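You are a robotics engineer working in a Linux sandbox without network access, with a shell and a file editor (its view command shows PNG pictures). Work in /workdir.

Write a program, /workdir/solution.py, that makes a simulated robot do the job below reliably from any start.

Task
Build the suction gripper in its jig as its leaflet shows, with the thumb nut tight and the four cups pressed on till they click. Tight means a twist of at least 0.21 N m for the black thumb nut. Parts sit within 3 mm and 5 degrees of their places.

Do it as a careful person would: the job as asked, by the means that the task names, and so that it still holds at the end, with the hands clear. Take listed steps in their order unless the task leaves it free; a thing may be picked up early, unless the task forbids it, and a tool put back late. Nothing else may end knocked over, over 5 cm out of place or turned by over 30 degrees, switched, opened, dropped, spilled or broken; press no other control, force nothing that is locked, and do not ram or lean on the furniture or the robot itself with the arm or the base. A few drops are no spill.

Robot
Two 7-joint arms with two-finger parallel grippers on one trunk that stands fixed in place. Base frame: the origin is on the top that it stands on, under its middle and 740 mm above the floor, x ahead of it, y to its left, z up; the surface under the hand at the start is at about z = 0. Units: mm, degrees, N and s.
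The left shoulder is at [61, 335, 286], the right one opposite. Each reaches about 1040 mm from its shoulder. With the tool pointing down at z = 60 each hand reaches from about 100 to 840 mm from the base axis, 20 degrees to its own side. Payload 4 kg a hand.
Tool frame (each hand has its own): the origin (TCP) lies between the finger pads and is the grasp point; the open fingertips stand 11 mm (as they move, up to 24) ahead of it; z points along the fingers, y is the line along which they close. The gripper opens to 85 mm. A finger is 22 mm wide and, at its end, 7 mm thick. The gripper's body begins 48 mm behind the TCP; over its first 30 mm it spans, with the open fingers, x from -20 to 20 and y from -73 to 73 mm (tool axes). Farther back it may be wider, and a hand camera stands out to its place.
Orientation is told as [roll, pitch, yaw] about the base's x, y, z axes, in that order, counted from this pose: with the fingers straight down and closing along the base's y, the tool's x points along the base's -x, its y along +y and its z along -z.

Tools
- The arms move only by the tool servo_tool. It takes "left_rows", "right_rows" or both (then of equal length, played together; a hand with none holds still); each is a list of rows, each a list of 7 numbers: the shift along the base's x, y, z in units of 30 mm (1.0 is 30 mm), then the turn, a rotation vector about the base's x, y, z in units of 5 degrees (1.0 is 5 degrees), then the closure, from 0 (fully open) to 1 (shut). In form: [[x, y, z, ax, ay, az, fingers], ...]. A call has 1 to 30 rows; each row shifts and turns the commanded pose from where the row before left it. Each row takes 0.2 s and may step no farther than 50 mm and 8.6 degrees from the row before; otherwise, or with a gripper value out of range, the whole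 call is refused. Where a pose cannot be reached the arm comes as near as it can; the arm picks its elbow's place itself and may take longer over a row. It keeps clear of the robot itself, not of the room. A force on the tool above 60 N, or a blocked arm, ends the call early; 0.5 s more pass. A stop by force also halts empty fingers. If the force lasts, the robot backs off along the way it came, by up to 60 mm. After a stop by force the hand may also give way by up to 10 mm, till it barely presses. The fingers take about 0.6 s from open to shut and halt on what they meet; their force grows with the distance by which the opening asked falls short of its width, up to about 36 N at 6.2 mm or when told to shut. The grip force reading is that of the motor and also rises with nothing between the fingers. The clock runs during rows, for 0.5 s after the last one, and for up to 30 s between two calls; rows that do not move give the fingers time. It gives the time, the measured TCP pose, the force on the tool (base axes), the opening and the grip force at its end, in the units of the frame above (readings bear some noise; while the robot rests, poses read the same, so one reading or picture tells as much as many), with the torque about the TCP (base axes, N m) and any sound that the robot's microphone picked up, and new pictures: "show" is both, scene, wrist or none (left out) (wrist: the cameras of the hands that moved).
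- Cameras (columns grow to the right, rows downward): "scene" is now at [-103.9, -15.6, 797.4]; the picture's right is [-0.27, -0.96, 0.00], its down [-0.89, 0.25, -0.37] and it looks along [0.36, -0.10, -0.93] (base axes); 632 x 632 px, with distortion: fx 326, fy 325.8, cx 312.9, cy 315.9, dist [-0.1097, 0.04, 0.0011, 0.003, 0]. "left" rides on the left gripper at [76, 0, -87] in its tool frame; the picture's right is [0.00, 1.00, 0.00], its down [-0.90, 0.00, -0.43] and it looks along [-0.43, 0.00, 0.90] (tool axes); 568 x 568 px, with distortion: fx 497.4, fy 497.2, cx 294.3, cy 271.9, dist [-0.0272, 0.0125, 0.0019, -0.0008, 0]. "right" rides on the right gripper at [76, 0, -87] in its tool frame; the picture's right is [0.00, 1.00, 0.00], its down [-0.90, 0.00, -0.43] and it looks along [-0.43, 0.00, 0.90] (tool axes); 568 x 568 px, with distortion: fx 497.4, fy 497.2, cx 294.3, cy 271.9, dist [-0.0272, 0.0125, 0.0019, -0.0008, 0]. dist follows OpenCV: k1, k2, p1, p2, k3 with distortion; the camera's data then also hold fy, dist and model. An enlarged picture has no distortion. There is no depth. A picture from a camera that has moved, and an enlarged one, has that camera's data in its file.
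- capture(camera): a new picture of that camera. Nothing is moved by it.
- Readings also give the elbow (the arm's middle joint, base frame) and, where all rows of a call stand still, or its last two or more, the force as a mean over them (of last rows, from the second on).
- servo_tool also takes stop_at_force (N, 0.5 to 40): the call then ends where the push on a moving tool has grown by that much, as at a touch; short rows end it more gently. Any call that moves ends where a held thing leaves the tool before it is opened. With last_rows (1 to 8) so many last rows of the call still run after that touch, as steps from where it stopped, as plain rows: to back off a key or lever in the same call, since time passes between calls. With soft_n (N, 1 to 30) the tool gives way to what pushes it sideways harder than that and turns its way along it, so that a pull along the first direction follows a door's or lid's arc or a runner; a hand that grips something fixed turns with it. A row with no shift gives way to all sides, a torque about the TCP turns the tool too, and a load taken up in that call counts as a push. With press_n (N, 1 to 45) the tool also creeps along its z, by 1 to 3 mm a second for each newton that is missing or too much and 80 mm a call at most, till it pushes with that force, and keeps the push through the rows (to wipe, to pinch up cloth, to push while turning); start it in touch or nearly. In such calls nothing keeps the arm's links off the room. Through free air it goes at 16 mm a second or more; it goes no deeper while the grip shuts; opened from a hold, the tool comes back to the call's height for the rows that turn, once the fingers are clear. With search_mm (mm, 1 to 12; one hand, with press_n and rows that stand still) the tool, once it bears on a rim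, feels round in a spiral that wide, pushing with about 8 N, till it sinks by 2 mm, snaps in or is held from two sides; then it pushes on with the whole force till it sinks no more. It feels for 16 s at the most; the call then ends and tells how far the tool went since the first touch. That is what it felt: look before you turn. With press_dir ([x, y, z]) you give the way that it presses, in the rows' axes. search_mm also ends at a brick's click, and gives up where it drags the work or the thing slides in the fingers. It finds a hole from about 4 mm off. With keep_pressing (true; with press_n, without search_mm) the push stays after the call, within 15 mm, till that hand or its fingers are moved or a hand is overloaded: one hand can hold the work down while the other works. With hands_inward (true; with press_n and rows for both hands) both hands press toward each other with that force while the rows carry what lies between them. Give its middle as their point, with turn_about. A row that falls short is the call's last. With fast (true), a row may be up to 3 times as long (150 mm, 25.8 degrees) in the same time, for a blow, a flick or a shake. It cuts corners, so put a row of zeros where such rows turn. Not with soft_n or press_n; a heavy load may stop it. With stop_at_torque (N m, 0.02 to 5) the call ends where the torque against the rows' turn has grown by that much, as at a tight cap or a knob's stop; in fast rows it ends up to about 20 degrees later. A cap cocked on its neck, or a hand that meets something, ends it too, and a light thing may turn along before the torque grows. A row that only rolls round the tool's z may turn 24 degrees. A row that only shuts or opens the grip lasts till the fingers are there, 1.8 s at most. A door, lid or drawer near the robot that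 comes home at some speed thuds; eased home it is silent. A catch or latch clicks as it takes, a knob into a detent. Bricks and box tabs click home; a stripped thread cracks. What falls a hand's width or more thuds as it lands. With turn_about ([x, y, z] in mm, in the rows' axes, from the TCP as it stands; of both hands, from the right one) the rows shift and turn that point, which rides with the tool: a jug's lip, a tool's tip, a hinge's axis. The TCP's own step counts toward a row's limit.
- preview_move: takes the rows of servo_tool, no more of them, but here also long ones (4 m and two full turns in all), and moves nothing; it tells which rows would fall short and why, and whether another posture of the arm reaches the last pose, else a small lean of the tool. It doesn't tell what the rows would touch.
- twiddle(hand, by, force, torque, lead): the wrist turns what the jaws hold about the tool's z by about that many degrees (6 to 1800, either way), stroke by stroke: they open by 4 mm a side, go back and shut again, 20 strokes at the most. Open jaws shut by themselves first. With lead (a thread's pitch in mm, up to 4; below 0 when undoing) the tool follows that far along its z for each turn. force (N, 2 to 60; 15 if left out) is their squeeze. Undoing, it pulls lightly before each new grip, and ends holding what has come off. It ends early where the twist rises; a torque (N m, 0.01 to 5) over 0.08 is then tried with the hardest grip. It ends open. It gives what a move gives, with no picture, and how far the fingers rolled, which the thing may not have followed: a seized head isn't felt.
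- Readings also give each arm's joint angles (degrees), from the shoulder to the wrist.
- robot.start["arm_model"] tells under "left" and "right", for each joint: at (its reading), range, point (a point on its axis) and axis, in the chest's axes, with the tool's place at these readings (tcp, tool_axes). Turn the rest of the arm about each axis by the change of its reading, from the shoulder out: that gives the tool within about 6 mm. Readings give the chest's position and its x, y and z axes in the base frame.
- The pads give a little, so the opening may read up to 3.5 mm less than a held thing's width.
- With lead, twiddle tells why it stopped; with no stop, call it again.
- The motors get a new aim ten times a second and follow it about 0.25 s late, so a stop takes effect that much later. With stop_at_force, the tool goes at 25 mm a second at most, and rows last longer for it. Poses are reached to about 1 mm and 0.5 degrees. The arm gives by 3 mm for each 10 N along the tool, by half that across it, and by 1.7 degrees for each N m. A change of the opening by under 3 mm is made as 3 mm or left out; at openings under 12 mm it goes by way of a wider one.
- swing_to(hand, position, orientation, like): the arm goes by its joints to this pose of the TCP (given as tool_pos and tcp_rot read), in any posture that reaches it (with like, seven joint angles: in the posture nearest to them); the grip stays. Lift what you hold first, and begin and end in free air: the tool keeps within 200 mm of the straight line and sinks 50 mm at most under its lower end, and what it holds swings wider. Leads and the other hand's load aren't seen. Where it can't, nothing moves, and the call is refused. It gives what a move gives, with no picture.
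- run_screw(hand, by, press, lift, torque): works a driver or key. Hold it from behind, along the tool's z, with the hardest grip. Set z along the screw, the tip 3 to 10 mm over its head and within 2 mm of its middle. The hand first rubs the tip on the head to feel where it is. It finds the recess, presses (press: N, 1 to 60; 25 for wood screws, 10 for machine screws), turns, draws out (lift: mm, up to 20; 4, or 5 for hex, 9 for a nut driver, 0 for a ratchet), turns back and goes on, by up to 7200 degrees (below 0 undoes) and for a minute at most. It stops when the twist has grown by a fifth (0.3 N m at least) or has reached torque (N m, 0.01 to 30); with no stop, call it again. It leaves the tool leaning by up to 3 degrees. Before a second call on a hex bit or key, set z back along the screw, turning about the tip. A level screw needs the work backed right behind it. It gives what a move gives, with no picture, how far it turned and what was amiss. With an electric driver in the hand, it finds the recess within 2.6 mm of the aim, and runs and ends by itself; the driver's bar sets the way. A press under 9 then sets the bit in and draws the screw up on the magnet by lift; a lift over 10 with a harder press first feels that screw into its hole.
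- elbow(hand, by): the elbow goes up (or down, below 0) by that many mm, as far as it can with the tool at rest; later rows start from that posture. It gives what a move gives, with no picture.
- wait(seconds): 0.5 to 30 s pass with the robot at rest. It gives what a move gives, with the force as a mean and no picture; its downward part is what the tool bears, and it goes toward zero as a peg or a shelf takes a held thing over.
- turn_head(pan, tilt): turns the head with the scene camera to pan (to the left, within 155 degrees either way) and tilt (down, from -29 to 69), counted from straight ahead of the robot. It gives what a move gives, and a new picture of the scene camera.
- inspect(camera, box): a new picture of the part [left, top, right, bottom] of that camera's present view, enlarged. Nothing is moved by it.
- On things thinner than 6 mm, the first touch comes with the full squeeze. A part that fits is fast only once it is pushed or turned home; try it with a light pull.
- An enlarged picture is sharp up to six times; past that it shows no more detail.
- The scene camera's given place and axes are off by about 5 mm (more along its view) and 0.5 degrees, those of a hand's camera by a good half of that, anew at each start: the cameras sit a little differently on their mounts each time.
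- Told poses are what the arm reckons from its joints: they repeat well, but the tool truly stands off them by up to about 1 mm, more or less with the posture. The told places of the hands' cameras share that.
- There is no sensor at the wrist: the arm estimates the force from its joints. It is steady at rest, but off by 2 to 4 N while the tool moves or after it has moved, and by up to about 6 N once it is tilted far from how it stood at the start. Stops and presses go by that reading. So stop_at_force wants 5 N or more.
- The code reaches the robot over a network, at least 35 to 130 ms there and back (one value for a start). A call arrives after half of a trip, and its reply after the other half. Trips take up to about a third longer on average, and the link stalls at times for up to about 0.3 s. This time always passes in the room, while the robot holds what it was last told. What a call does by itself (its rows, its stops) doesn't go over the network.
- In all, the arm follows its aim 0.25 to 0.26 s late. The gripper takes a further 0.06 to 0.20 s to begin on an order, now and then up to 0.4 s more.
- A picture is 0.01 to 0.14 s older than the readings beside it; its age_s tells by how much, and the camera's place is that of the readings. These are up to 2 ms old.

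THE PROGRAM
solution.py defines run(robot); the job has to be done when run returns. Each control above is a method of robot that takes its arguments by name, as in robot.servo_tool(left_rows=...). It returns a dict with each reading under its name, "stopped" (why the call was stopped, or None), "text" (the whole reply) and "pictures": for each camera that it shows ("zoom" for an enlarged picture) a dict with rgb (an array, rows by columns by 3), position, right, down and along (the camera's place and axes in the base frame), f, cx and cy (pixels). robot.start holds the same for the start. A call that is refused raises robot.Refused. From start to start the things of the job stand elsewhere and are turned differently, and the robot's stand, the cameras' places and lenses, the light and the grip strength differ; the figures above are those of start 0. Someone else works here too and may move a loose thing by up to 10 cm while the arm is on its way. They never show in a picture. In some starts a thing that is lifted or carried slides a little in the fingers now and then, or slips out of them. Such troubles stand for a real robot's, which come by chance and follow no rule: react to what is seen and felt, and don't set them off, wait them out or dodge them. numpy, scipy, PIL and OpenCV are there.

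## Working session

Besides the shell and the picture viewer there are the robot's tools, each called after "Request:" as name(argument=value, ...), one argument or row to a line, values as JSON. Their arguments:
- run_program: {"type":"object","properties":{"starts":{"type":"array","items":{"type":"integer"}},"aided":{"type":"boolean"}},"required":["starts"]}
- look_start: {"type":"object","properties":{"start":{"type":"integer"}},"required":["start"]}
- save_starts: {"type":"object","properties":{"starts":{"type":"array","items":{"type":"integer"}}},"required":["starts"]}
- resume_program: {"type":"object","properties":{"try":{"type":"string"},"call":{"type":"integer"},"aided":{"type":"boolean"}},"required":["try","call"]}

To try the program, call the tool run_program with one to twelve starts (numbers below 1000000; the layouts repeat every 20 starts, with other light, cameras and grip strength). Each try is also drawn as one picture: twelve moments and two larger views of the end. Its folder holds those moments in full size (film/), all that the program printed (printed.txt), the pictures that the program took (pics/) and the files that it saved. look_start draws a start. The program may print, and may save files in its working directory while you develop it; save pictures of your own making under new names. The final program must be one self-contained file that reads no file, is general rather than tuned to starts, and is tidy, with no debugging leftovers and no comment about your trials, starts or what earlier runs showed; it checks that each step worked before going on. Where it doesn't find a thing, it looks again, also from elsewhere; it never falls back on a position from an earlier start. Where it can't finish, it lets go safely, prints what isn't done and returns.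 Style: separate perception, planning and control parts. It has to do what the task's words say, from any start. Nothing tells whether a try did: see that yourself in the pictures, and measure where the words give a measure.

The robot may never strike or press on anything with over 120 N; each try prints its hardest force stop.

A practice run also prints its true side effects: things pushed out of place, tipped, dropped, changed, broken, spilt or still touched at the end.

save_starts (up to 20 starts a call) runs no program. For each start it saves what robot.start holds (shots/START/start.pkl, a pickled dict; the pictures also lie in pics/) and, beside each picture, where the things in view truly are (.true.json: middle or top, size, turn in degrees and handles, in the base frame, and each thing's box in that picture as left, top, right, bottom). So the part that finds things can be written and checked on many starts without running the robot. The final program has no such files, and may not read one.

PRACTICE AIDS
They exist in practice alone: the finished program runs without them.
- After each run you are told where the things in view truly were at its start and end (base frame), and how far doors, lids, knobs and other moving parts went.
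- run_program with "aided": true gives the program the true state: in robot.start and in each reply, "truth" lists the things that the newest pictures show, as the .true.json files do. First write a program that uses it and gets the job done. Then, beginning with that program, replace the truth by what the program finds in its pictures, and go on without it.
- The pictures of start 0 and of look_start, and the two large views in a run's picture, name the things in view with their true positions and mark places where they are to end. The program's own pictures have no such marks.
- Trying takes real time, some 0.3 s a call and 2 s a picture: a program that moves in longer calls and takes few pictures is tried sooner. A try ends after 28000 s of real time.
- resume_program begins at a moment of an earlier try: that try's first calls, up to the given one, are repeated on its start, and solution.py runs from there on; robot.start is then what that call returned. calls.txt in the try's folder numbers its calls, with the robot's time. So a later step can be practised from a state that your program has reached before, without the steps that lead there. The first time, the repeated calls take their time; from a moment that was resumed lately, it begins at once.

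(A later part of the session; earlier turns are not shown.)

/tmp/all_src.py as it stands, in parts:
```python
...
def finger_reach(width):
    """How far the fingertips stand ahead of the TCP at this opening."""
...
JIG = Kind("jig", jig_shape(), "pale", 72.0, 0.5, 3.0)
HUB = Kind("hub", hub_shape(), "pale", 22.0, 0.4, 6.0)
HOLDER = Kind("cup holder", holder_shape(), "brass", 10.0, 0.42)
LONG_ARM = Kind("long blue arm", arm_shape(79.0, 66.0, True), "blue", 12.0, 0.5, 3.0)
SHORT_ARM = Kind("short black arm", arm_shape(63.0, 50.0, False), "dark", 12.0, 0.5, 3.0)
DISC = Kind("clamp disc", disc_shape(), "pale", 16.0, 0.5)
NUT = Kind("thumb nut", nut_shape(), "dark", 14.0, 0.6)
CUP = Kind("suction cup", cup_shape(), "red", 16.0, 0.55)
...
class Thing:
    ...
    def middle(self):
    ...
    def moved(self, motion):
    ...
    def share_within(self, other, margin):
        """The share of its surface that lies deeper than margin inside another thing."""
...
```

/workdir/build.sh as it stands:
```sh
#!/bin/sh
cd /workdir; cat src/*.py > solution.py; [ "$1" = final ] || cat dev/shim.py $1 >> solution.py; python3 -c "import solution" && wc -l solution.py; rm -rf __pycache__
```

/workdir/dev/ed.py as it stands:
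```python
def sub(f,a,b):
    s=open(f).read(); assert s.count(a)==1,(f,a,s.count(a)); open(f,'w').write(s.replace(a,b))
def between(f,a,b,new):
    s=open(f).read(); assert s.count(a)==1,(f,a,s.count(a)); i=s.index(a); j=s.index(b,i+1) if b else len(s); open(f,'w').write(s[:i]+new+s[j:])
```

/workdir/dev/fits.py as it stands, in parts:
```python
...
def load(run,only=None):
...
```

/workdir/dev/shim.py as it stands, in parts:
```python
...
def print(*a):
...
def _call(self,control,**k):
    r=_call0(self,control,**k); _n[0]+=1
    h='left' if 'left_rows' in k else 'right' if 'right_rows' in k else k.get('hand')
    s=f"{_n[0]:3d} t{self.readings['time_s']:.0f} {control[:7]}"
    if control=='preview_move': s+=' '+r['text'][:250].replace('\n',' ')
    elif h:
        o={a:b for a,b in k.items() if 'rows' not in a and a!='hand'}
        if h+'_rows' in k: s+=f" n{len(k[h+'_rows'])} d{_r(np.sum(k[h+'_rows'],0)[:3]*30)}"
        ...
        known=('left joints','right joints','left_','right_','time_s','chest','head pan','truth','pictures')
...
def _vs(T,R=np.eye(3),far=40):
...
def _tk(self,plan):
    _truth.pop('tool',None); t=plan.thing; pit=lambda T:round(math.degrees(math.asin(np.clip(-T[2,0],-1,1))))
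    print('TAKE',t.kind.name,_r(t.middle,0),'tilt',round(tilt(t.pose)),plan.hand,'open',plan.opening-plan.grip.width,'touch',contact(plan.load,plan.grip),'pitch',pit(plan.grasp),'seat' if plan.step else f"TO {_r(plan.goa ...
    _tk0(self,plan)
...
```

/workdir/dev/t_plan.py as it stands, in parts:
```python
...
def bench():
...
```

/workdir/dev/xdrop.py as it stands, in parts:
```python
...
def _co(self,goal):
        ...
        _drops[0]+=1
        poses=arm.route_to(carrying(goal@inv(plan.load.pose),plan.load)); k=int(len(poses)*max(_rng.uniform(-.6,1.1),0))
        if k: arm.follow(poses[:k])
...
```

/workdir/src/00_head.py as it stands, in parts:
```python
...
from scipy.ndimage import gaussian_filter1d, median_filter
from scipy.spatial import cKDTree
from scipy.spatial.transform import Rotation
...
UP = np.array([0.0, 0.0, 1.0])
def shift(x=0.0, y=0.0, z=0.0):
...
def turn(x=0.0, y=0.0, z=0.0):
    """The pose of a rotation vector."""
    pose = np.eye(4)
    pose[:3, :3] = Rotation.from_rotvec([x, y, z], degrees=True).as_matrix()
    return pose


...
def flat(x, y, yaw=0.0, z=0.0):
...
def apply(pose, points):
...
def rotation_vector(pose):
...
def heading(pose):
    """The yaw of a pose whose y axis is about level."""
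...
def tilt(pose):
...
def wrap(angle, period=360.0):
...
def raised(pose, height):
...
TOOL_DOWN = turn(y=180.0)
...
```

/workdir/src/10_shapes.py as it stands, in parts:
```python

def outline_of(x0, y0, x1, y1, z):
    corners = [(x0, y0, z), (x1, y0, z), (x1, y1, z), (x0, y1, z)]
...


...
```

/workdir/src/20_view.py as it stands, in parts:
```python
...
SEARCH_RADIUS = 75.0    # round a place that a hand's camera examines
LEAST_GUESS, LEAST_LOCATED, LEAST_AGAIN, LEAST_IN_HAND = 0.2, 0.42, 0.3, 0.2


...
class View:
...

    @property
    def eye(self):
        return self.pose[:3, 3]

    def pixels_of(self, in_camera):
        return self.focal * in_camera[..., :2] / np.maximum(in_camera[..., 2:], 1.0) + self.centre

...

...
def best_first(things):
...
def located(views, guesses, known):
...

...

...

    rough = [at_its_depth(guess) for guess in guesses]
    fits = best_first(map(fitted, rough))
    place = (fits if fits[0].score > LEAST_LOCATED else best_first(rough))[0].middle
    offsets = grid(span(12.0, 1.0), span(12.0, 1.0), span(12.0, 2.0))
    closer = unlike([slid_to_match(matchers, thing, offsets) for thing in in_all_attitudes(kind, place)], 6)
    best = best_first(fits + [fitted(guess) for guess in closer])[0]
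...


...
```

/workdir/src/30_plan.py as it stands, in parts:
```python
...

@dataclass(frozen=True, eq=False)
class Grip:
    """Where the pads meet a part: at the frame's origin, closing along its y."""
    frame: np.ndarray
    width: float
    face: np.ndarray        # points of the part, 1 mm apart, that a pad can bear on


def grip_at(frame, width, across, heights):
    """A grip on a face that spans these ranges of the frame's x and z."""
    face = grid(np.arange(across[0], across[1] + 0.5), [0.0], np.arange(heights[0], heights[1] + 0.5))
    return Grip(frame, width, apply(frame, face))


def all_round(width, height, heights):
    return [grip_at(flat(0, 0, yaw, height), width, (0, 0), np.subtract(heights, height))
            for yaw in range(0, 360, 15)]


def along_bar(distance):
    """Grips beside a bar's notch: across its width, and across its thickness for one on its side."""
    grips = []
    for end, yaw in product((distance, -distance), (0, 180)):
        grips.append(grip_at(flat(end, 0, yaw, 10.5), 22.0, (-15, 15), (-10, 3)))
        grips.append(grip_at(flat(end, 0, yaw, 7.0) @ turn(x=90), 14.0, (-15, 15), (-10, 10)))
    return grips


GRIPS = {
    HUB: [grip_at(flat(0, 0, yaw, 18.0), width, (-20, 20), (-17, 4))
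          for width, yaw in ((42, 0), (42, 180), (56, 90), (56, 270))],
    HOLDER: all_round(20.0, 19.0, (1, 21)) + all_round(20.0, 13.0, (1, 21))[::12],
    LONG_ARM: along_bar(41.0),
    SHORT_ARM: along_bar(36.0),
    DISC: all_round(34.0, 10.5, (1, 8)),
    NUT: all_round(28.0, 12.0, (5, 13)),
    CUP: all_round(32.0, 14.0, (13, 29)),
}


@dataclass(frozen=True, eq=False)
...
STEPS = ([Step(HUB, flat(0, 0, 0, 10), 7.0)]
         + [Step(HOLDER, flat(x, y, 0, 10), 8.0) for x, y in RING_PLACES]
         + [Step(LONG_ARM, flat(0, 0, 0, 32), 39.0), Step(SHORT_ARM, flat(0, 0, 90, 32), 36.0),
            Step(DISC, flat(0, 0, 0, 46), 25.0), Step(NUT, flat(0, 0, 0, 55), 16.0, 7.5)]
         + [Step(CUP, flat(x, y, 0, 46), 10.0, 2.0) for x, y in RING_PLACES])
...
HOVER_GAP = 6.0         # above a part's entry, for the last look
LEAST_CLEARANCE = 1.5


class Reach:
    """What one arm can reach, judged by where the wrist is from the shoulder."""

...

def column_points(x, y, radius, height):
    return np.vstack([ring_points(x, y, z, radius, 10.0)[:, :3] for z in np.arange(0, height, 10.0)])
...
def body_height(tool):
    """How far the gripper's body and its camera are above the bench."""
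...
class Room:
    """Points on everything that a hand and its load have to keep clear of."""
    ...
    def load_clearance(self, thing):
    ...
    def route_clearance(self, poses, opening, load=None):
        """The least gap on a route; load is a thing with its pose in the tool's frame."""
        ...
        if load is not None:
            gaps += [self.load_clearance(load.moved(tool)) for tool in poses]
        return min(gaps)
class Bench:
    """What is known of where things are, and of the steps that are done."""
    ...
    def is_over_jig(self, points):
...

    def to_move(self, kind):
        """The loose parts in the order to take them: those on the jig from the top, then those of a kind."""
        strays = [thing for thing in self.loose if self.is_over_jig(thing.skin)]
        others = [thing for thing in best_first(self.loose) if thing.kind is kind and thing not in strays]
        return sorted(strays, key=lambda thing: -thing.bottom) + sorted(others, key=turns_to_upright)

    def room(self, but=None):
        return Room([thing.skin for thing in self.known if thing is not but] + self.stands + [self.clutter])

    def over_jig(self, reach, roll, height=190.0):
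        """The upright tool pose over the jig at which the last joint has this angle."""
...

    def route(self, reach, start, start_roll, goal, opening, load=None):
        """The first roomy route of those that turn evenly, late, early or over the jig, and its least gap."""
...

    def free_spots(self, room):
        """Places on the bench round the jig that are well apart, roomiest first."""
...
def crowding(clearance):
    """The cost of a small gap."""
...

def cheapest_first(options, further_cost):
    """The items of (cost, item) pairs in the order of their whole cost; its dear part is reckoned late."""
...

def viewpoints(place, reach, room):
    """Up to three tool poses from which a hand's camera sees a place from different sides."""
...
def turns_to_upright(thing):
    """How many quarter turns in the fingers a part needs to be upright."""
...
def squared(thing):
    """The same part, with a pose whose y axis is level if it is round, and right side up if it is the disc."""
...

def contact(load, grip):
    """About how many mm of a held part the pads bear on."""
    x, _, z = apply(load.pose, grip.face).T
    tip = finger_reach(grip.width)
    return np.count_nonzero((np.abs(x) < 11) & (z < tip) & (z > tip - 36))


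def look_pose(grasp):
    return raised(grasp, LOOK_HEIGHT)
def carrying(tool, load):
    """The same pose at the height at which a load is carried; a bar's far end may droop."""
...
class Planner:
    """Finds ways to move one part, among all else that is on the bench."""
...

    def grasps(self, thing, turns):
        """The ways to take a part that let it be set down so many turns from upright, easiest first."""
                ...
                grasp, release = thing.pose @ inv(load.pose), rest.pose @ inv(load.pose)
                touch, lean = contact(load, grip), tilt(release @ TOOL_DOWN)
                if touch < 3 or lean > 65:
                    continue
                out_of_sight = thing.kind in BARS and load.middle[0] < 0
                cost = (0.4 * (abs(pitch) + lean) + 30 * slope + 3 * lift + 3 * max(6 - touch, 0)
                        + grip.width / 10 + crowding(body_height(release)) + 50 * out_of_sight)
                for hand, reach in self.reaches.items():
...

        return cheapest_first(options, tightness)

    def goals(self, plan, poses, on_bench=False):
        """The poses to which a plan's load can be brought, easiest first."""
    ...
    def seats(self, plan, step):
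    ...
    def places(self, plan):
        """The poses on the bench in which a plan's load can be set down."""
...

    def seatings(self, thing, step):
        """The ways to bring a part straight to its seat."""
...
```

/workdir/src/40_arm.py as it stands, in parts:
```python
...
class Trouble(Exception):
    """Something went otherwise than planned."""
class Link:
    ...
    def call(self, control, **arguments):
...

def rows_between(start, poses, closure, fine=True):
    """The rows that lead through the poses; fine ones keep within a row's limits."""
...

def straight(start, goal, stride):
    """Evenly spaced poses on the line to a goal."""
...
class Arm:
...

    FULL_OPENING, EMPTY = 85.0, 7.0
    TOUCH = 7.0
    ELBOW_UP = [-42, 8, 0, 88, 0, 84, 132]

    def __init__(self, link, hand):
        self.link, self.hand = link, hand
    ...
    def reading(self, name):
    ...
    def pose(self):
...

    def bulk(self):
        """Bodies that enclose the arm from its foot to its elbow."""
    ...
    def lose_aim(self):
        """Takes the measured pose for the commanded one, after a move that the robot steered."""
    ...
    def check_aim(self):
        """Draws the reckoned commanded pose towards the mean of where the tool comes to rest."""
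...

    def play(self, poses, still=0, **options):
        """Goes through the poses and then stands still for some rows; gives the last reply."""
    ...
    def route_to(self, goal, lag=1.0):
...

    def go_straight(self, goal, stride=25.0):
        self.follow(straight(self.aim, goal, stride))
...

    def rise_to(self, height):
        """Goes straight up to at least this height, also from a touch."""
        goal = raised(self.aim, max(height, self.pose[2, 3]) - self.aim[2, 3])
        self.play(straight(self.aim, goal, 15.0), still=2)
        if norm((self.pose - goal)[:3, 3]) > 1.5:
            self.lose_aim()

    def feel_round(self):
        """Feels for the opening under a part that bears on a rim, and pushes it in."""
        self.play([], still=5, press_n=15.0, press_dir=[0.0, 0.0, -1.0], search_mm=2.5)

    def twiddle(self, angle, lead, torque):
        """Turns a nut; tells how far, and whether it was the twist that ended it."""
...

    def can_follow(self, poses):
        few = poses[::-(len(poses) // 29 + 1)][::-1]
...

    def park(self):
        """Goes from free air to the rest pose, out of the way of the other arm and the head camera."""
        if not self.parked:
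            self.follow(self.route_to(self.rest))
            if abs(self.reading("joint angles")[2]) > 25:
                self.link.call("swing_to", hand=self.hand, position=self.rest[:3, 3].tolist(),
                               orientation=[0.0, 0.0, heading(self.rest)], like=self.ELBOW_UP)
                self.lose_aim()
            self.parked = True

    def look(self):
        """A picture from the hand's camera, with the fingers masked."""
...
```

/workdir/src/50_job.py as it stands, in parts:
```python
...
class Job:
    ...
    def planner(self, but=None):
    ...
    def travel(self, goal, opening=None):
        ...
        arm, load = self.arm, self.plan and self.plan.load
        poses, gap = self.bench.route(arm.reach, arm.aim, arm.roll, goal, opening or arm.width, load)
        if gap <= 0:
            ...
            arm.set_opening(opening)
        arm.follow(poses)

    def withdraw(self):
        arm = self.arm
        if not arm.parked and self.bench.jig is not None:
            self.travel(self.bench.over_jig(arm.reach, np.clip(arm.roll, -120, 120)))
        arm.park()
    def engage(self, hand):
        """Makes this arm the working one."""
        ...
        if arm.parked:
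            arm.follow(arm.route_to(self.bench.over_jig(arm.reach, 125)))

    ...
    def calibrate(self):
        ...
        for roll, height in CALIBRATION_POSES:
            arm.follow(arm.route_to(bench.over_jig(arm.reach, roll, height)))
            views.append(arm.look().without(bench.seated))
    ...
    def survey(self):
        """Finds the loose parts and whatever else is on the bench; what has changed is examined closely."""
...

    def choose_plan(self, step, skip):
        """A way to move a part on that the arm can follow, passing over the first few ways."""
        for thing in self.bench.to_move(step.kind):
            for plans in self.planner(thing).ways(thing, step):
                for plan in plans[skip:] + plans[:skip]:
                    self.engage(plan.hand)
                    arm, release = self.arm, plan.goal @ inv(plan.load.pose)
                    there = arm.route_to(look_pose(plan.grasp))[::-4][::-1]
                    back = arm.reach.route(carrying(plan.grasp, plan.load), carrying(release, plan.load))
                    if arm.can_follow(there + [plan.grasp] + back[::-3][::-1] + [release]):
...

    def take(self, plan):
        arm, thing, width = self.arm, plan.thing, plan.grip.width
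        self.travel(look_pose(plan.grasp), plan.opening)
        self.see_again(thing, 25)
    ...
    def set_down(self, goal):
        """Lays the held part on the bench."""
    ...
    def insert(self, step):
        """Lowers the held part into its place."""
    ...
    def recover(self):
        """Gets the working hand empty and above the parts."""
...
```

```bash
cd /workdir && cp -r src /tmp/src_021 && cat > /tmp/e1.py <<'E'
import sys; sys.path.insert(0,'dev')
from ed import *
H,P,A,J,V='src/00_head.py','src/30_plan.py','src/40_arm.py','src/50_job.py','src/20_view.py'
sub(H,'''    pose[:3, :3] = Rotation.from_rotvec([x, y, z], degrees=True).as_matrix()
    return pose''','''    pose[:3, :3] = cv2.Rodrigues(np.radians([x, y, z]))[0]
    return pose''')
sub(H,'from scipy.spatial import cKDTree','from scipy.optimize import least_squares\nfrom scipy.spatial import cKDTree')
sub(H,'''def outline_of(''','''def lean(tool):
    """How far a tool is from pointing straight down."""
    return 180.0 - tilt(tool)


def outline_of(''')
between(P,'class Reach:','def column_points','''@dataclass
class Route:
    poses: list
    postures: list = None   # the joint angles at each pose, if the arm is to go by its joints


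class Reach:
    """One arm's kinematics, near enough to plan with."""

    UPPER_ARM, FOREARM, HAND = 420.8, 314.4, 309.5
    NEAREST, FARTHEST = 262.0, 712.0    # of the wrist from the shoulder
    MOST_BEND, MOST_ROLL = 106.0, 148.0  # of the last two joints
    ARM_RANGE = ((-175, -126, -175, 5), (175, 126, 175, 142))

    def __init__(self, shoulder):
        self.shoulder = np.array(shoulder, float)
        self.side = side = 1 if shoulder[1] > 0 else -1
        self.senses = np.array([-side, 1, side, 1, side, 1, side])

    def to_wrist(self, tool):
        return tool[:3, 3] - self.HAND * tool[:3, 2] - self.shoulder

    def bearing(self, tool):
        x, y, _ = self.to_wrist(tool)
        return math.degrees(math.atan2(y, x))

    def roll(self, tool):
        """The angle of the last joint for a tool that is about upright."""
        return wrap(180 + self.side * (self.bearing(tool) - heading(tool)))

    def tool_at(self, posture):
        a, b, c, d, e, f, g = posture * self.senses
        return (flat(*self.shoulder[:2], a, self.shoulder[2]) @ turn(y=b) @ flat(0, 0, c, self.UPPER_ARM)
                @ turn(y=d) @ flat(0, 0, e, self.FOREARM) @ turn(y=f) @ flat(0, 0, g + 180, self.HAND))

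    def posture(self, tool):
        """The joint angles for a pose, with the elbow up and the forearm twisted least."""
        (x, y, z), upper, fore = self.to_wrist(tool), self.UPPER_ARM, self.FOREARM
        elbow = math.acos(min(max((x * x + y * y + z * z - upper ** 2 - fore ** 2) / (2 * upper * fore), -1), 1))
        lift = math.atan2(math.hypot(x, y), z) - math.atan2(fore * math.sin(elbow), upper + fore * math.cos(elbow))
        bearing, lift, elbow = np.degrees([math.atan2(y, x), lift, elbow])
        hand = turn(y=-lift - elbow) @ turn(z=-bearing) @ tool
        swivel = wrap(math.degrees(math.atan2(hand[1, 2], hand[0, 2])), 180)
        hand = turn(z=-swivel) @ hand
        bend, roll = np.degrees(np.arctan2([hand[0, 2], -hand[1, 0]], [hand[2, 2], -hand[1, 1]]))
        return np.array([bearing, lift, 0.0, elbow, swivel, bend, roll]) * self.senses

    def strain(self, *tools):
        """The cost of the worst of the poses: 0 for an easy one, infinite out of reach."""
        worst = 0.0
        for tool in tools:
            stretch, (swivel, bend, roll) = norm(self.to_wrist(tool)), np.abs(self.posture(tool)[4:])
            if not self.NEAREST < stretch < self.FARTHEST or bend > self.MOST_BEND or roll > self.MOST_ROLL:
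                return math.inf
            worst = max(worst, max(roll - 110, 0) / 8 + max(300 - stretch, stretch - 670, 0) / 8
                        + max(20 - bend, 0) / 4 + (swivel / 35) ** 2)
        return worst

    def glide(self, start, goal, start_roll=None, lag=1.0):
        """Poses between two about upright ones that keep off the shoulder and the last joint's stop.

        With a lag over 1 the tool turns late on the way, under 1 early.
        """
        rolls = [self.roll(start), self.roll(goal)]
        if start_roll is not None:
            rolls[0] = start_roll + wrap(rolls[0] - start_roll)
        yaws = [self.bearing(tool) + self.side * (180 - roll) for tool, roll in zip((start, goal), rolls)]
        leans = [rotation_vector(turn(z=-yaw) @ tool @ TOOL_DOWN) for tool, yaw in zip((start, goal), yaws)]
        count = int(max(norm(goal[:3, 3] - start[:3, 3]) / 40,
                        math.hypot(yaws[1] - yaws[0], norm(leans[1] - leans[0])) / 7.5)) + 1
        poses = []
        for done in np.arange(1, count) / count:
            turned = done ** lag if lag >= 1 else 1 - (1 - done) ** (1 / lag)
            tool = (shift(*(start[:3, 3] + done * (goal[:3, 3] - start[:3, 3])))
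                    @ turn(z=yaws[0] + turned * (yaws[1] - yaws[0]))
                    @ turn(*(leans[0] + turned * (leans[1] - leans[0]))) @ TOOL_DOWN)
            poses.append(self.off_the_shoulder(tool))
        return poses + [goal]

    def off_the_shoulder(self, tool):
        wrist = self.to_wrist(tool)
        wanted = math.sqrt(max(self.NEAREST ** 2 - wrist[2] ** 2, 0.0))
        return shift(*(wrist[:2] * max(wanted / norm(wrist[:2]) - 1, 0.0))) @ tool

    def swing(self, start, posture, goals, bow=0.0):
        """The route through the goals on which the wrist's joints turn evenly and the TCP bows upward."""
        route = Route([], [])
        for goal in goals:
            change = self.posture(goal) - posture
            count = int(np.abs(change / (15, 15, 15, 15, 20, 15, 30)).max()) + 1
            for done in np.arange(1, count) / count:
                place = start[:3, 3] + done * (goal[:3, 3] - start[:3, 3]) + bow * math.sin(math.pi * done) * UP
                route.postures.append(self.brought_to(place, posture + done * change))
                route.poses.append(self.tool_at(route.postures[-1]))
            start, posture = goal, posture + change
            route.poses.append(start)
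            route.postures.append(posture)
        return route

    def brought_to(self, place, posture):
        """The nearest posture with the same wrist angles that has the TCP at a place."""
        def miss(arm):
            return np.r_[self.tool_at(np.r_[arm, posture[4:]])[:3, 3] - place, (arm - posture[:4]) * (1, 1, 3, 1)]

        arm = least_squares(miss, np.clip(posture[:4], *self.ARM_RANGE), bounds=self.ARM_RANGE).x
        return np.r_[arm, posture[4:]]


''')
sub(P,'''            gaps += [self.load_clearance(load.moved(tool)) for tool in poses]''','''            gaps += [min(self.load_clearance(thing), thing.bottom) for thing in map(load.moved, poses)]''')
between(P,'    def route(self, reach, start, start_roll','    def free_spots','''    def routes(self, reach, start, posture, goal):
        """Ways to a pose, the most direct first; a hand that leans or is turned over goes by its joints."""
        height, roll = max(160.0, start[2, 3], goal[2, 3]), posture[6]
        first, second = (self.over_jig(reach, np.clip(angle, -140, 140), height)
                         for angle in (roll, reach.posture(goal)[6]))
        if max(lean(start), lean(goal)) < 13 and abs(posture[4]) < 70 and posture[5] > 0:
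            yield from (Route(reach.glide(start, goal, roll, lag)) for lag in (1.0, 3.0, 1 / 3))
            yield Route(reach.glide(start, first, roll) + reach.glide(first, second) + reach.glide(second, goal))
        yield from (reach.swing(start, posture, [goal], bow) for bow in (30.0, 100.0))
        yield reach.swing(start, posture, [first, second, goal], 30.0)

    def route(self, reach, start, posture, goal, opening, load=None):
        """The first roomy way to a pose, else the roomiest, and its least gap."""
        room, best = self.room(), None
        enough = min(room.route_clearance([start, goal], opening, load) - 1, 15.0)
        for route in self.routes(reach, start, posture, goal):
            gap = room.route_clearance(route.poses, opening, load)
            if best is None or gap > best[1] + 1:
                best = route, gap
            if gap > enough:
                break
        return best

''')
between(P,'    def to_move(self, kind):','    def room(self','''    def to_move(self, kind):
        """The loose parts in the order to take them: those on the jig, those of a kind, their neighbours."""
        strays = sorted((thing for thing in self.loose if self.is_over_jig(thing.skin)), key=lambda t: -t.bottom)
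        alike = sorted((thing for thing in best_first(self.loose) if thing.kind is kind), key=turns_to_upright)
        needed = list(dict.fromkeys(strays + alike))
        gaps = {thing: Room([other.skin for other in needed]).load_clearance(thing)
                for thing in self.loose if needed and thing not in needed}
        return needed + sorted((thing for thing in gaps if gaps[thing] < 45), key=gaps.get)

''')
between(P,'def cheapest_first','def viewpoints','''def cheapest_first(options, further_cost, limit=math.inf):
    """The items of (cost, item) pairs under a limit, by their whole cost; its dear part is reckoned late."""
    queue = [(cost, True, index) for index, (cost, _) in enumerate(options)]
    heapq.heapify(queue)
    while queue and queue[0][0] < limit:
        cost, is_partial, index = heapq.heappop(queue)
        if is_partial:
            heapq.heappush(queue, (cost + further_cost(options[index][1]), False, index))
        else:
            yield options[index][1]


''')
between(P,'def contact(load, grip):','def look_pose','''def contact(load, grip):
    """About how many mm of a held part the pads bear on; what lies near their rim counts less."""
    x, _, z = apply(load.pose, grip.face).T
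    depth = np.minimum(11 - np.abs(x), 18 - np.abs(z - finger_reach(grip.width) + 18))
    return np.clip(depth / 4, 0, 1).sum()


''')
sub(P,'LEAST_CLEARANCE = 1.5\n','LEAST_CLEARANCE = 1.5\nEASY_GRASP = 62.0       # a grasp that costs more is a last resort\n')
sub(P,'    def grasps(self, thing, turns):','    def grasps(self, thing, turns, limit):')
sub(P,'''                touch, lean = contact(load, grip), tilt(release @ TOOL_DOWN)
                if touch < 3 or lean > 65:
                    continue''','''                touch = contact(load, grip)
                if touch < 2.5 or lean(release) > 65:
                    continue''')
sub(P,'''                cost = (0.4 * (abs(pitch) + lean) + 30 * slope + 3 * lift + 3 * max(6 - touch, 0)
                        + grip.width / 10 + crowding(body_height(release)) + 50 * out_of_sight)''','''                cost = (0.4 * (abs(pitch) + lean(release)) + 30 * slope + 3 * lift + 3 * max(7 - touch, 0)
                        + grip.width / 10 + crowding(body_height(release)) + 50 * out_of_sight)''')
sub(P,'''        return cheapest_first(options, tightness)

    def goals''','''        return cheapest_first(options, tightness, limit)

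    def goals''')
between(P,'    def seatings(self, thing, step):',None,'''    def seatings(self, thing, step, limit):
        """The ways to bring a part straight to its seat."""
        if thing.kind is step.kind and tilt(thing.pose) < 20:
            for plan in self.grasps(thing, 0, limit):
                plan.goal, plan.step = next(self.seats(plan, step), None), step
                if plan.goal is not None:
                    yield plan

    def shifts(self, thing, turns, limit):
        """The ways to lay a part on a free spot so many turns from upright, such that it can be turned on."""
        for plan in islice(self.grasps(thing, turns, limit), 12):
            for goal in islice(self.places(plan), 12):
                if turns == 0 or self.can_turn(squared(Thing(thing.kind, goal)), turns - 1, limit - 5):
                    plan.goal = goal
                    yield plan
                    break

    def can_turn(self, thing, turns, limit):
        return any(next(self.places(plan), None) is not None for plan in islice(self.grasps(thing, turns, limit), 3))

    def ways(self, thing, step):
        """Plans for a part, easy ones first and of these the ones that get it farthest.

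        That is to its seat, more upright, or just aside.
        """
        thing.pose = squared(thing).pose
        for limit in (EASY_GRASP, math.inf):
            yield from self.seatings(thing, step, limit)
            for turns in range(turns_to_upright(thing) + 1):
                yield from self.shifts(thing, turns, limit)
''')

# control
between(A,'    FULL_OPENING, EMPTY','    def __init__(self, link, hand)','''    FULL_OPENING, EMPTY = 85.0, 7.0
    TOUCH = 7.0

''')
between(A,'''    @property
    def roll(self):''','    def bulk(self)','''    @property
    def posture(self):
        return np.array(self.reading("joint angles"))

''')
between(A,'    def play(self, poses','    def go_straight','''    def order(self, control, **arguments):
        """Gives an order that moves the arm, and checks that its load is still there."""
        self.parked = False
        reply = self.link.call(control, **arguments)
        if self.holds and (self.width < self.EMPTY or "left the tool" in (reply["stopped"] or "")):
            self.holds = False
            self.lose_aim()
            raise Trouble(f"the part has slipped out of the {self.hand} hand")
        return reply

    def play(self, poses, still=0, **options):
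        """Goes through the poses and then stands still for some rows; gives the last reply."""
        rows = rows_between(self.aim, poses, self.closure) + [[0.0] * 6 + [self.closure]] * still
        for first in range(0, len(rows), 30):
            reply = self.order("servo_tool", **{f"{self.hand}_rows": rows[first:first + 30]}, **options)
            if reply["stopped"] or "press_n" in options:
                self.lose_aim()
                return reply
        if poses:
            self.aim = poses[-1]
        return reply

    def check_arrival(self, reply, goal):
        miss = inv(self.pose) @ goal
        if reply["stopped"] or norm(miss[:3, 3]) > 5 or norm(rotation_vector(miss)) > 3:
            self.lose_aim()
            raise Trouble(f"the {self.hand} arm didn't get to its aim: {reply['stopped'] or 'it fell short'}")

    def follow(self, poses):
        """Goes through free air and checks that it got there."""
        self.check_arrival(self.play(poses, still=2), poses[-1])
        self.check_aim()

    def swing_to(self, tool, posture):
        orientation = Rotation.from_matrix((tool @ TOOL_DOWN)[:3, :3]).as_euler("xyz", degrees=True)
        reply = self.order("swing_to", hand=self.hand, position=tool[:3, 3].tolist(),
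                           orientation=orientation.tolist(), like=posture.tolist())
        self.check_arrival(reply, tool)
        self.lose_aim()

    def travel(self, route):
        if route.postures is None:
            self.follow(route.poses)
        else:
            self.play([], still=1)
            for tool, posture in zip(route.poses, route.postures):
                self.swing_to(tool, posture)

    def glide_to(self, goal):
        self.follow(self.reach.glide(self.aim, goal, self.posture[6]))

''')
between(A,'    def rise_to(self','    def feel_round','''    def rise_to(self, height):
        """Goes straight up to at least this height, also from a touch."""
        for _ in range(3):
            goal = raised(self.aim, max(height, self.pose[2, 3]) - self.aim[2, 3])
            reply = self.play(straight(self.aim, goal, 15.0), still=2)
            if norm((self.pose - goal)[:3, 3]) > 1.5:
                self.lose_aim()
            if not reply["stopped"]:
                return
        raise Trouble(f"the {self.hand} arm can't rise")

''')
between(A,'    def can_follow','    def look(self)','''    def park(self):
        """Goes from free air to the rest pose, out of the way of the other arm and the head camera."""
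        if not self.parked:
            self.glide_to(self.rest)
            if abs(self.posture[2]) > 25:
                self.swing_to(self.rest, self.reach.posture(self.rest))
            self.parked = True

''')
between(A,'def rows_between','def straight','''def rows_between(start, poses, closure):
    """The rows that lead through the poses."""
    rows = []
    for before, after in zip([start] + poses, poses):
        step, rotation = after[:3, 3] - before[:3, 3], rotation_vector(after @ inv(before))
        count = int(max(norm(step) / 48, norm(rotation) / 8.4)) + 1
        rows += [[*map(float, step / 30 / count), *map(float, rotation / 5 / count), closure]] * count
    return rows


''')
# job
sub(J,'''        poses, gap = self.bench.route(arm.reach, arm.aim, arm.roll, goal, opening or arm.width, load)''','''        route, gap = self.bench.route(arm.reach, arm.aim, arm.posture, goal, opening or arm.width, load)''')
sub(J,'''        arm.follow(poses)

    def withdraw''','''        arm.travel(route)

    def withdraw''')
sub(J,'np.clip(arm.roll, -120, 120)','np.clip(arm.posture[6], -120, 120)')
sub(J,'arm.follow(arm.route_to(self.bench.over_jig(arm.reach, 125)))','arm.glide_to(self.bench.over_jig(arm.reach, 125))')
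sub(J,'arm.follow(arm.route_to(bench.over_jig(arm.reach, roll, height)))','arm.glide_to(bench.over_jig(arm.reach, roll, height))')
between(J,'    def choose_plan','    def take(self','''    def choose_plan(self, step, skip):
        """A way to move a part on, passing over the first few ways."""
        for thing in self.bench.to_move(step.kind):
            plans = list(islice(self.planner(thing).ways(thing, step), skip + 1))
            if plans:
                return plans[skip % len(plans)]
        raise Trouble(f"no {step.kind.name} is in sight and in reach")

''')
sub(J,'''        arm, thing, width = self.arm, plan.thing, plan.grip.width
''','''        self.engage(plan.hand)
        arm, thing, width = self.arm, plan.thing, plan.grip.width
''')
sub(V,'''    fits = best_first(map(fitted, rough))
''','''    fits = best_first(map(fitted, rough))
    if fits[0].score > SURELY_LOCATED:
        return fits[0]
''')
sub(V,'LEAST_GUESS, LEAST_LOCATED, LEAST_AGAIN, LEAST_IN_HAND = 0.2, 0.42, 0.3, 0.2\n','LEAST_GUESS, LEAST_AGAIN, LEAST_IN_HAND = 0.2, 0.3, 0.2\nLEAST_LOCATED, SURELY_LOCATED = 0.42, 0.78\n')
E
python3 /tmp/e1.py && sed -i 's/arm.route_to(carrying(goal@inv(plan.load.pose),plan.load))/arm.reach.glide(arm.aim,carrying(goal@inv(plan.load.pose),plan.load),arm.posture[6])/' dev/xdrop.py && ./build.sh && head -20 dev/t_bias.py; cat dev/lib.py | head -30; ls dev
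```

```text
import glob,pickle,sys,time
src=''.join(open(f).read() for f in sorted(glob.glob('/workdir/src/*.py')))
open('/tmp/all_src.py','w').write(src)
sys.path.insert(0,'/tmp')
from all_src import *
KN={'gripper hub':HUB,'brass cup holder':HOLDER,'long blue arm':LONG_ARM,'short black arm':SHORT_ARM,'clamp disc':DISC,'black thumb nut':NUT,'red suction cup':CUP}
def things(truth):
    return [Thing(KN[t['name']],flat(t['centre'][0],t['centre'][1],t['yaw'])) for t in truth if t['name'] in KN]
def sheet(ims,out='/tmp/a.png',cols=3,size=None):
    ims=[cv2.resize(i,(size,size),interpolation=cv2.INTER_AREA) if size else i for i in ims]
    ims=[np.dstack([i]*3) if i.ndim==2 else i for i in ims]
    while len(ims)%cols: ims.append(0*ims[0])
    cv2.imwrite(out,np.vstack([np.hstack(ims[i:i+cols]) for i in range(0,len(ims),cols)])[...,::-1])
base.py
collect.py
ed.py
fits.py
g_grip.py
g_jig.py
g_joint.py
g_parts.py
g_side.py
jigpar.pkl
lg.py
lib.py
mont.py
pk.py
seed.py
shim.py
sm.py
t0.py
t_bias.py
t_cal.py
t_col.py
t_ov.py
t_plan.py
t_reg.py
t_sc.py
t_seg0.py
t_sv.py
vis.py
x1.py
x2.py
x3.py
x4.py
x5.py
x6.py
xdrop.pyTraceback (most recent call last):
  File "/tmp/e1.py", line 8, in <module>
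    sub(H,'''def outline_of(''','''def lean(tool):
    ~~~^^^^^^^^^^^^^^^^^^^^^^^^^^^^^^^^^^^^^^^^^^^
        """How far a tool is from pointing straight down."""
        ^^^^^^^^^^^^^^^^^^^^^^^^^^^^^^^^^^^^^^^^^^^^^^^^^^^^
    ...<2 lines>...
    
    
    def outline_of(''')
    ^^^^^^^^^^^^^^^^^^^
  File "/workdir/dev/ed.py", line 2, in sub
    s=open(f).read(); assert s.count(a)==1,(f,a,s.count(a)); open(f,'w').write(s.replace(a,b))
                             ^^^^^^^^^^^^^
AssertionError: ('src/00_head.py', 'def outline_of(', 0)
```

```bash
cd /workdir && cp /tmp/src_021/*.py src/ && python3 - <<'E'
s=open('/tmp/e1.py').read()
s=s.replace("""sub(H,'''def outline_of(''','''def lean(tool):""","""sub(H,'''def wrap(''','''def lean(tool):""").replace("""def outline_of(''')""","""def wrap(''')""")
open('/tmp/e1.py','w').write(s)
E
python3 /tmp/e1.py && sed -i 's/arm.route_to(carrying(goal@inv(plan.load.pose),plan.load))/arm.reach.glide(arm.aim,carrying(goal@inv(plan.load.pose),plan.load),arm.posture[6])/' dev/xdrop.py && ./build.sh && cat > dev/t_kin.py <<'E'
from t_bias import *
SH=[(60,330,285.8),(60,-330,285.8)]; R={'left':Reach(SH[0]),'right':Reach(SH[1])}
def P(p,r):
    T=shift(*p); T[:3,:3]=Rotation.from_euler('xyz',r,degrees=True).as_matrix(); return T@TOOL_DOWN
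for k in (0,2,8,19):
    s=pickle.load(open(f'/workdir/shots/{k}/start.pkl','rb'))
    for h in R:
        T=P(s[h+'_tool_pos'],s[h+'_tcp_rot']); q=np.array(s[h+'_joint angles']); F=R[h].tool_at(q)
        q2=R[h].posture(T)
        print(h,(F-T)[:3,3].round(1),rotation_vector(F@inv(T)).round(1),q2.round(),np.abs(R[h].tool_at(q2)-T).max().round(6))
for h,p,r,j in [('right',[334.9,44.6,117.4],[-0.5,-30.0,168.9],[1,83,-25,73,-38]),('right',[388.7,136.1,141.9],[0.9,59.7,-118.9],[22,134,20,-57,-18]),('left',[411.7,171.6,127.0],[0.2,50.1,60.2],[-30,100,-22,64,134])]:
    print(R[h].posture(P(p,r)).round(),j)
r=R['right']; a=P([334.9,44.6,135],[-0.5,-30.0,168.9]); b=P([388.7,136.1,141.9],[0.9,59.7,-118.9])
t0=time.time(); ro=r.swing(a,r.posture(a),[b],30); print(time.time()-t0)
for T,q in zip(ro.poses,ro.postures): print(T[:3,3].round(),round(lean(T)),q.round())
t0=time.time(); [r.strain(a) for _ in range(1000)]; print(time.time()-t0)
E
cd dev && python3 t_kin.py
```

```text
2152 solution.py
left [ 5.5 -1.1 -3.2] [ 0.  -0.1  0. ] [ 27.  32.   0.  61.  -0.  88. 153.] 0.0
right [ -2.1 -12.9  -6.6] [0.  0.1 0.1] [ 11.   1.  -0.  99.   0.  79. 169.] 0.0
left [ 6.6 -1.9 -3.2] [-0.   0.1 -0.1] [ 28.  19.   0.  91.   0.  70. 152.] 0.0
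right [10.2 -0.9 -4.8] [ 0.  -0.   0.1] [  8.  17.  -0.  96.  -0.  67. 172.] 0.0
left [0.3 1.5 0.9] [-0.  -0.1 -0. ] [ 50.  26.   0.  80.   0.  74. 130.] 0.0
right [-9.1  0.6  1.2] [-0.1  0.  -0. ] [ -25.    9.   -0.   95.   -0.   76. -155.] 0.0
left [-9.2 -0.1  4.5] [-0.  -0.1  0.1] [ -14.   23.    0.   74.    0.   83. -166.] 0.0
right [ 2.4 -0.1 -1. ] [-0.   0.  -0.1] [ 43.  18.  -0.  89.  -0.  73. 137.] 0.0
[ 39.  46.  -0.  83. -24.  73. -39.] [1, 83, -25, 73, -38]
[ 50.  40.  -0. 134.  11. -53.  -1.] [22, 134, 20, -57, -18]
[ -6.  45.   0. 101. -40.  74. 151.] [-30, 100, -22, 64, 134]
0.04832172393798828
[342.  55. 145.] 18 [ 42.  36.  -0.  91. -20.  61. -35.]
[348.  66. 154.] 13 [ 46.  30.  -1.  99. -16.  47. -31.]
[355.  77. 161.] 18 [ 49.  25.  -1. 106. -12.  32. -27.]
[361.  87. 165.] 26 [ 52.  23.  -1. 113.  -8.  18. -22.]
[367.  97. 166.] 34 [ 53.  23.  -1. 120.  -5.   4. -18.]
[373. 107. 163.] 41 [ 54.  25.  -1. 125.  -1. -10. -14.]
[378. 117. 158.] 47 [ 53.  28.  -1. 129.   3. -25. -10.]
[384. 127. 150.] 54 [ 52.  33.  -0. 132.   7. -39.  -5.]
[389. 136. 142.] 60 [ 50.  40.   0. 134.  11. -53.  -1.]
0.052878379821777344
```

```bash
cd /workdir && cat > dev/t_plan.py <<'E'
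from t_bias import *
from multiprocessing import Pool
SH=[(60,330,285.8),(60,-330,285.8)]; R={'left':Reach(SH[0]),'right':Reach(SH[1])}
K={k.name:k for k in KN.values()}
pit=lambda T:round(math.degrees(math.asin(np.clip(-T[2,0],-1,1))))
FS=[sorted(glob.glob(r+'/survey*.pkl'),key=lambda f:int(f.split('survey')[-1][:-4]))[0] for r in sorted(glob.glob('/workdir/runs/0[12][0-9]_*')) if glob.glob(r+'/survey*.pkl') and r.split('/')[-1][:3]>='017']
def bench(f):
    D=pickle.load(open(f,'rb'))
    b=Bench(SH); b.jig=Thing(JIG,D['jig']); b.clutter=D['clutter']; b.loose=[Thing(K[x[0]],x[1],.7) for x in D['loose']]; return b
def show(p): return f"{p.thing.kind.name[-4:]} {p.hand[0]} w{p.grip.width:.0f} o{p.opening-p.grip.width:.0f} c{contact(p.load,p.grip):.0f} p{pit(p.grasp)}>{pit(p.goal@inv(p.load.pose))} "+('seat' if p.step else f"t{tilt(p.goal):.0f}")
ATT={HOLDER:[turn(y=90)],CUP:[turn(y=90),turn(y=180)],HUB:[turn(y=90),turn(x=90)],NUT:[turn(y=90),turn(y=180)],DISC:[turn(y=180)],SHORT_ARM:[turn(x=90),turn(x=180)],LONG_ARM:[turn(x=90),turn(x=180)]}
def case(seed):
    rng=np.random.default_rng(seed); b=bench(FS[rng.integers(len(FS))]); n=rng.integers(13); s=STEPS[n]
    for st in STEPS[:n]:
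        c=[t for t in b.loose if t.kind is st.kind]
        if c: b.loose.remove(c[0])
        b.done.append(st)
    c=[t for t in b.loose if t.kind is s.kind]
    if not c: return None
    o=c[0]; b.loose.remove(o); room=b.room()
    if len(c)>1: keep=c[1:]; b.clutter=np.vstack([b.clutter]+[k.skin for k in keep]); b.loose=[t for t in b.loose if t not in keep]
    while True:
        u=max(rng.uniform(-.6,1),0); p=o.middle[:2]*(1-u)+u*b.jig.pose[:2,3]+rng.normal(0,40,2)
        t=Thing(s.kind,flat(*p,rng.uniform(0,360))@ATT[s.kind][rng.integers(len(ATT[s.kind]))]); t=t.moved(shift(z=-t.bottom))
        if b.is_over_jig(t.skin): t=t.moved(shift(z=10.2))
        if room.load_clearance(t)>3 and not any(t.share_within(k,0)>0 for k in b.known): break
    b.loose.append(t); out=f'{seed} {s.kind.name} {t.middle.round()} tilt {tilt(t.pose):.0f}:'; t0=time.time(); n=0
    for n in range(7):
        P=next((p for x in b.to_move(s.kind) for p in Planner(b,R,'left',x).ways(x,s)),None)
        if not P: out+=' STUCK'; break
        r=R[P.hand]; st=b.over_jig(r,0); g=look_pose(P.grasp)
        g1=b.route(r,st,r.posture(st),g,P.opening)[1]
        b.loose.remove(P.thing); a=carrying(P.grasp,P.load); g2=b.route(r,a,r.posture(a),carrying(P.goal@inv(P.load.pose),P.load),P.grip.width,P.load)[1]; b.loose.append(P.thing)
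        out+=' | '+show(P)+(f' GAP{g1:.0f},{g2:.0f}' if min(g1,g2)<8 else '')
        if P.step: break
        P.thing.pose=P.goal
    else: out+=' LOOP'
    return out+f' {time.time()-t0:.0f}s'
if __name__=='__main__':
    a,b=int(sys.argv[1]),int(sys.argv[2])
    with Pool(8) as p: res=[r for r in p.map(case,range(a,b),1) if r]
    for r in res:
        if '-a' in sys.argv or any(w in r for w in('STUCK','LOOP','GAP')): print(r)
    print(len(res),Counter(r.count('|') for r in res))
E
nproc; cd dev; OMP_NUM_THREADS=1 timeout 550 python3 t_plan.py 0 32 -a
```

```text
2
0 thumb nut [ 416. -228.    7.] tilt 180: |  nut l w28 o18 c3 p-60>30 t90 |  nut r w28 o18 c7 p30>-60 t0 |  nut l w28 o18 c8 p0>0 seat 5s
1 short black arm [370. 213.  11.] tilt 90: |  arm r w14 o18 c244 p30>-60 t90 |  arm l w22 o18 c79 p40>-50 t0 |  arm l w22 o18 c174 p0>0 seat 3s
2 cup holder [ 317. -488.   10.] tilt 90: | lder r w20 o18 c7 p40>-50 t0 | lder l w20 o18 c8 p0>0 seat 3s
3 cup holder [ 185. -126.   10.] tilt 90: | lder l w20 o18 c17 p0>0 t90 | lder r w20 o18 c8 p30>-60 t0 | lder l w20 o18 c9 p0>0 seat 5s
4 suction cup [ 314. -259.   16.] tilt 90: |  cup l w32 o18 c10 p0>0 t90 |  cup l w32 o18 c14 p30>-60 t0 |  cup l w32 o18 c17 p0>0 seat 5s
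5 suction cup [  52. -152.   16.] tilt 90: |  cup l w32 o18 c14 p30>-60 t0 |  cup r w32 o18 c17 p0>0 seat 3s
6 short black arm [287. 183.   7.] tilt 180: |  arm l w22 o18 c92 p30>-60 t90 |  arm r w22 o18 c91 p30>-60 t0 |  arm r w22 o18 c173 p0>0 seat 4s
7 thumb nut [ 335. -269.    7.] tilt 180: |  nut l w28 o18 c3 p-60>30 t90 |  nut r w28 o18 c7 p30>-60 t0 |  nut r w28 o18 c8 p0>0 seat 5s
8 cup holder [ 271. -202.   10.] tilt 90: | lder r w20 o18 c8 p30>-60 t0 | lder l w20 o18 c9 p0>0 seat 3s
9 suction cup [ 159. -207.   15.] tilt 180: |  cup l w32 o18 c11 p-50>40 t90 |  cup r w32 o18 c14 p30>-60 t0 |  cup r w32 o18 c17 p0>0 seat 7s
10 suction cup [ 375. -137.   16.] tilt 90: |  cup l w32 o18 c14 p30>-60 t0 |  cup l w32 o18 c17 p0>0 seat 3s
11 cup holder [ 280. -256.   10.] tilt 90: | lder l w20 o18 c17 p10>10 t90 | lder l w20 o18 c8 p30>-60 t0 | lder l w20 o18 c8 p0>0 seat 5s
12 cup holder [438. -97.  10.] tilt 90: | lder l w20 o18 c17 p0>0 t90 | lder l w20 o18 c8 p30>-60 t0 | lder l w20 o18 c8 p0>0 seat 5s
13 suction cup [ 393. -213.   15.] tilt 180: |  cup r w32 o18 c8 p30>-60 t90 |  cup l w32 o18 c14 p30>-60 t0 |  cup l w32 o18 c17 p0>0 seat 5s
14 suction cup [ 194. -352.   16.] tilt 90: |  cup l w32 o18 c11 p10>10 t90 |  cup l w32 o18 c14 p30>-60 t0 |  cup l w32 o18 c17 p0>0 seat 5s
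15 suction cup [ 223. -162.   15.] tilt 180: |  cup l w32 o18 c8 p30>-60 t90 |  cup r w32 o18 c15 p40>-50 t0 |  cup l w32 o18 c17 p0>0 seat 5s
16 clamp disc [498. 163.   5.] tilt 180: | disc l w34 o18 c4 p0>0 seat 1s
17 suction cup [ 128. -162.   16.] tilt 90: |  cup r w32 o18 c14 p30>-60 t0 |  cup r w32 o18 c17 p0>0 seat 2s
18 long blue arm [386. 104.   7.] tilt 180: |  arm l w22 o18 c92 p30>-60 t90 |  arm r w22 o18 c91 p30>-60 t0 |  arm l w22 o18 c174 p0>0 seat 2s
19 long blue arm [181.  66.   7.] tilt 180: |  arm l w22 o18 c92 p30>-60 t90 |  arm r w22 o18 c79 p40>-50 t0 |  arm l w22 o18 c173 p0>0 seat 2s
20 cup holder [ 387. -219.   10.] tilt 90: | lder l w20 o18 c17 p0>0 t90 | lder l w20 o18 c8 p-50>40 t0 | lder r w20 o18 c8 p0>0 seat 6s
21 suction cup [190. -80.  15.] tilt 180: |  cup l w32 o18 c9 p40>-50 t90 |  cup r w32 o18 c15 p40>-50 t0 |  cup l w32 o18 c17 p0>0 seat 6s
22 cup holder [434. -47.  10.] tilt 90: | lder l w20 o18 c8 p30>-60 t0 | lder l w20 o18 c8 p0>0 seat 3s
23 suction cup [ 239. -239.   15.] tilt 180: |  cup r w32 o18 c9 p40>-50 t90 |  cup l w32 o18 c14 p30>-60 t0 |  cup l w32 o18 c17 p-10>-10 seat 5s
24 cup holder [ 462. -265.   10.] tilt 90: | lder r w20 o18 c5 p30>-60 t0 | lder r w20 o18 c9 p0>0 seat 2s
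25 cup holder [ 427. -150.   10.] tilt 90: | lder l w20 o18 c3 p0>0 t90 | lder l w20 o18 c8 p30>-60 t0 | lder l w20 o18 c8 p0>0 seat 6s
26 short black arm [471. -53.  11.] tilt 90: |  arm l w14 o18 c244 p30>-60 t90 |  arm l w22 o18 c79 p-50>40 t0 |  arm r w22 o18 c174 p0>0 seat 6s
27 suction cup [ 236. -231.   16.] tilt 90: |  cup r w32 o18 c14 p30>-60 t0 |  cup l w32 o18 c17 p0>0 seat 2s
28 suction cup [518. -86.  16.] tilt 90: |  cup l w32 o18 c10 p0>0 t90 |  cup l w32 o18 c14 p30>-60 t0 |  cup l w32 o18 c17 p0>0 seat 3s
29 hub [243. 151.  28.] tilt 90: | hub r w42 o18 c263 p30>-60 t0 | hub r w42 o18 c192 p0>0 seat 1s
30 cup holder [ 411. -194.   10.] tilt 90: |  cup l w32 o18 c17 p0>0 t0 | lder r w20 o18 c8 p30>-60 t0 | lder r w20 o18 c8 p0>0 seat 5s
31 suction cup [ 150. -276.   15.] tilt 180: |  cup l w32 o18 c8 p30>-60 t90 |  cup r w32 o18 c15 p40>-50 t0 |  cup r w32 o18 c17 p0>0 seat 3s
32 Counter({3: 22, 2: 9, 1: 1})
```

```bash
cd /workdir && cat > dev/xturn.py <<'E'


# turns parts over and back
_TURNS=[(SHORT_ARM,(1,2,1,0)),(HOLDER,(1,0)),(CUP,(1,2,1,0)),(NUT,(1,2,1,0)),(LONG_ARM,(1,2,1,0)),(HUB,(1,0))]
def _build(self):
    b=self.bench; self.recover(); self.survey()
    for kind,seq in _TURNS:
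        for turns in seq:
            for attempt in range(3):
                try:
                    c=sorted([t for t in b.loose if t.kind is kind],key=lambda t:-turns_to_upright(t))
                    if not c: print('NONE LEFT'); break
                    t=c[0]; t.pose=squared(t).pose
                    if turns_to_upright(t)==turns: break
                    want=turns if abs(turns-turns_to_upright(t))==1 else 1
                    plan=next(chain(*[self.planner(t).shifts(t,want,l) for l in (EASY_GRASP,math.inf)]),None)
                    if plan is None: print('NO PLAN',kind.name,want); break
                    self.take(plan); self.set_down(plan.goal)
                    self.arm.look(); print('SET',kind.name,_vs(b.loose[-1],far=120))
                except Trouble as e:
                    print('TROUBLE',e); self.recover(); self.survey()
    b.done=list(STEPS)
Job.build=_build
E
python3 - <<'E'
import sys; sys.path.insert(0,'dev')
from ed import *
sub('dev/shim.py',"'touch',contact(plan.load,plan.grip)","'touch',round(contact(plan.load,plan.grip))")
sub('dev/shim.py',"o={a:b for a,b in k.items() if 'rows' not in a and a!='hand'}","o={a:b for a,b in k.items() if 'rows' not in a and a not in('hand','position','orientation')}\n        if 'like' in o: o['like']=[round(x) for x in o['like'][2:]]")
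E
./build.sh dev/xturn.py
```

```text
2176 solution.py
```

Request:
run_program(
  starts=[0],
  aided=true,
)

```text
start 0: the program ran to its end; ended at 1498 s after 794 calls; force stops 0; side effects: none; picture: runs/022_start0/film.png
truly, at the start (base frame, mm): gripper hub middle [468.0, -164.0, 31.0], turned -107.0 degrees; brass cup holder middle [256.0, 26.0, 23.0], turned -175.0 degrees; brass cup holder middle [354.0, -268.0, 23.0], turned -106.0 degrees; brass cup holder middle [489.0, -51.0, 23.0], turned -120.0 degrees; brass cup holder middle [288.0, -235.0, 23.0], turned 142.0 degrees; long blue arm middle [395.0, 146.0, 7.0], turned -51.0 degrees; short black arm middle [452.0, 29.0, 7.0], turned 169.0 degrees; clamp disc middle [248.0, 118.0, 5.0], turned -147.0 degrees; black thumb nut middle [236.0, -346.0, 7.0], turned 35.0 degrees; red suction cup middle [209.0, -77.0, 15.0], turned -112.0 degrees; red suction cup middle [436.0, -251.0, 15.0], turned 61.0 degrees; red suction cup middle [372.0, -410.0, 15.0], turned 11.0 degrees; red suction cup middle [184.0, -181.0, 15.0], turned 141.0 degrees; gripper leaflet middle [634.0, -100.0, 133.0], turned -90.0 degrees; black top cover middle [405.0, -470.0, 9.0], turned -180.0 degrees; green light insert middle [305.0, -490.0, 16.0], turned -180.0 degrees
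truly, at the end (base frame, mm): gripper hub middle [189.0, -252.0, 31.0], turned 100.0 degrees; brass cup holder middle [430.0, 19.0, 23.0], turned -159.0 degrees; brass cup holder middle [354.0, -268.0, 23.0], turned -106.0 degrees; brass cup holder middle [489.0, -51.0, 23.0], turned -120.0 degrees; brass cup holder middle [288.0, -235.0, 23.0], turned 142.0 degrees; long blue arm middle [349.0, 201.0, 7.0], turned -51.0 degrees; short black arm middle [310.0, 153.0, 7.0], turned 100.0 degrees; clamp disc middle [248.0, 118.0, 5.0], turned -147.0 degrees; black thumb nut middle [205.0, -357.0, 7.0], turned 25.0 degrees; red suction cup middle [209.0, -77.0, 15.0], turned -112.0 degrees; red suction cup middle [436.0, -251.0, 15.0], turned 61.0 degrees; red suction cup middle [372.0, -410.0, 15.0], turned 11.0 degrees; red suction cup middle [161.0, 153.0, 15.0], turned 91.0 degrees; orange lens middle [395.0, -570.0, 26.0], turned -180.0 degrees; black terminal base middle [285.0, -580.0, 21.0], turned -180.0 degrees; green light insert middle [305.0, -490.0, 16.0], turned -180.0 degrees
```

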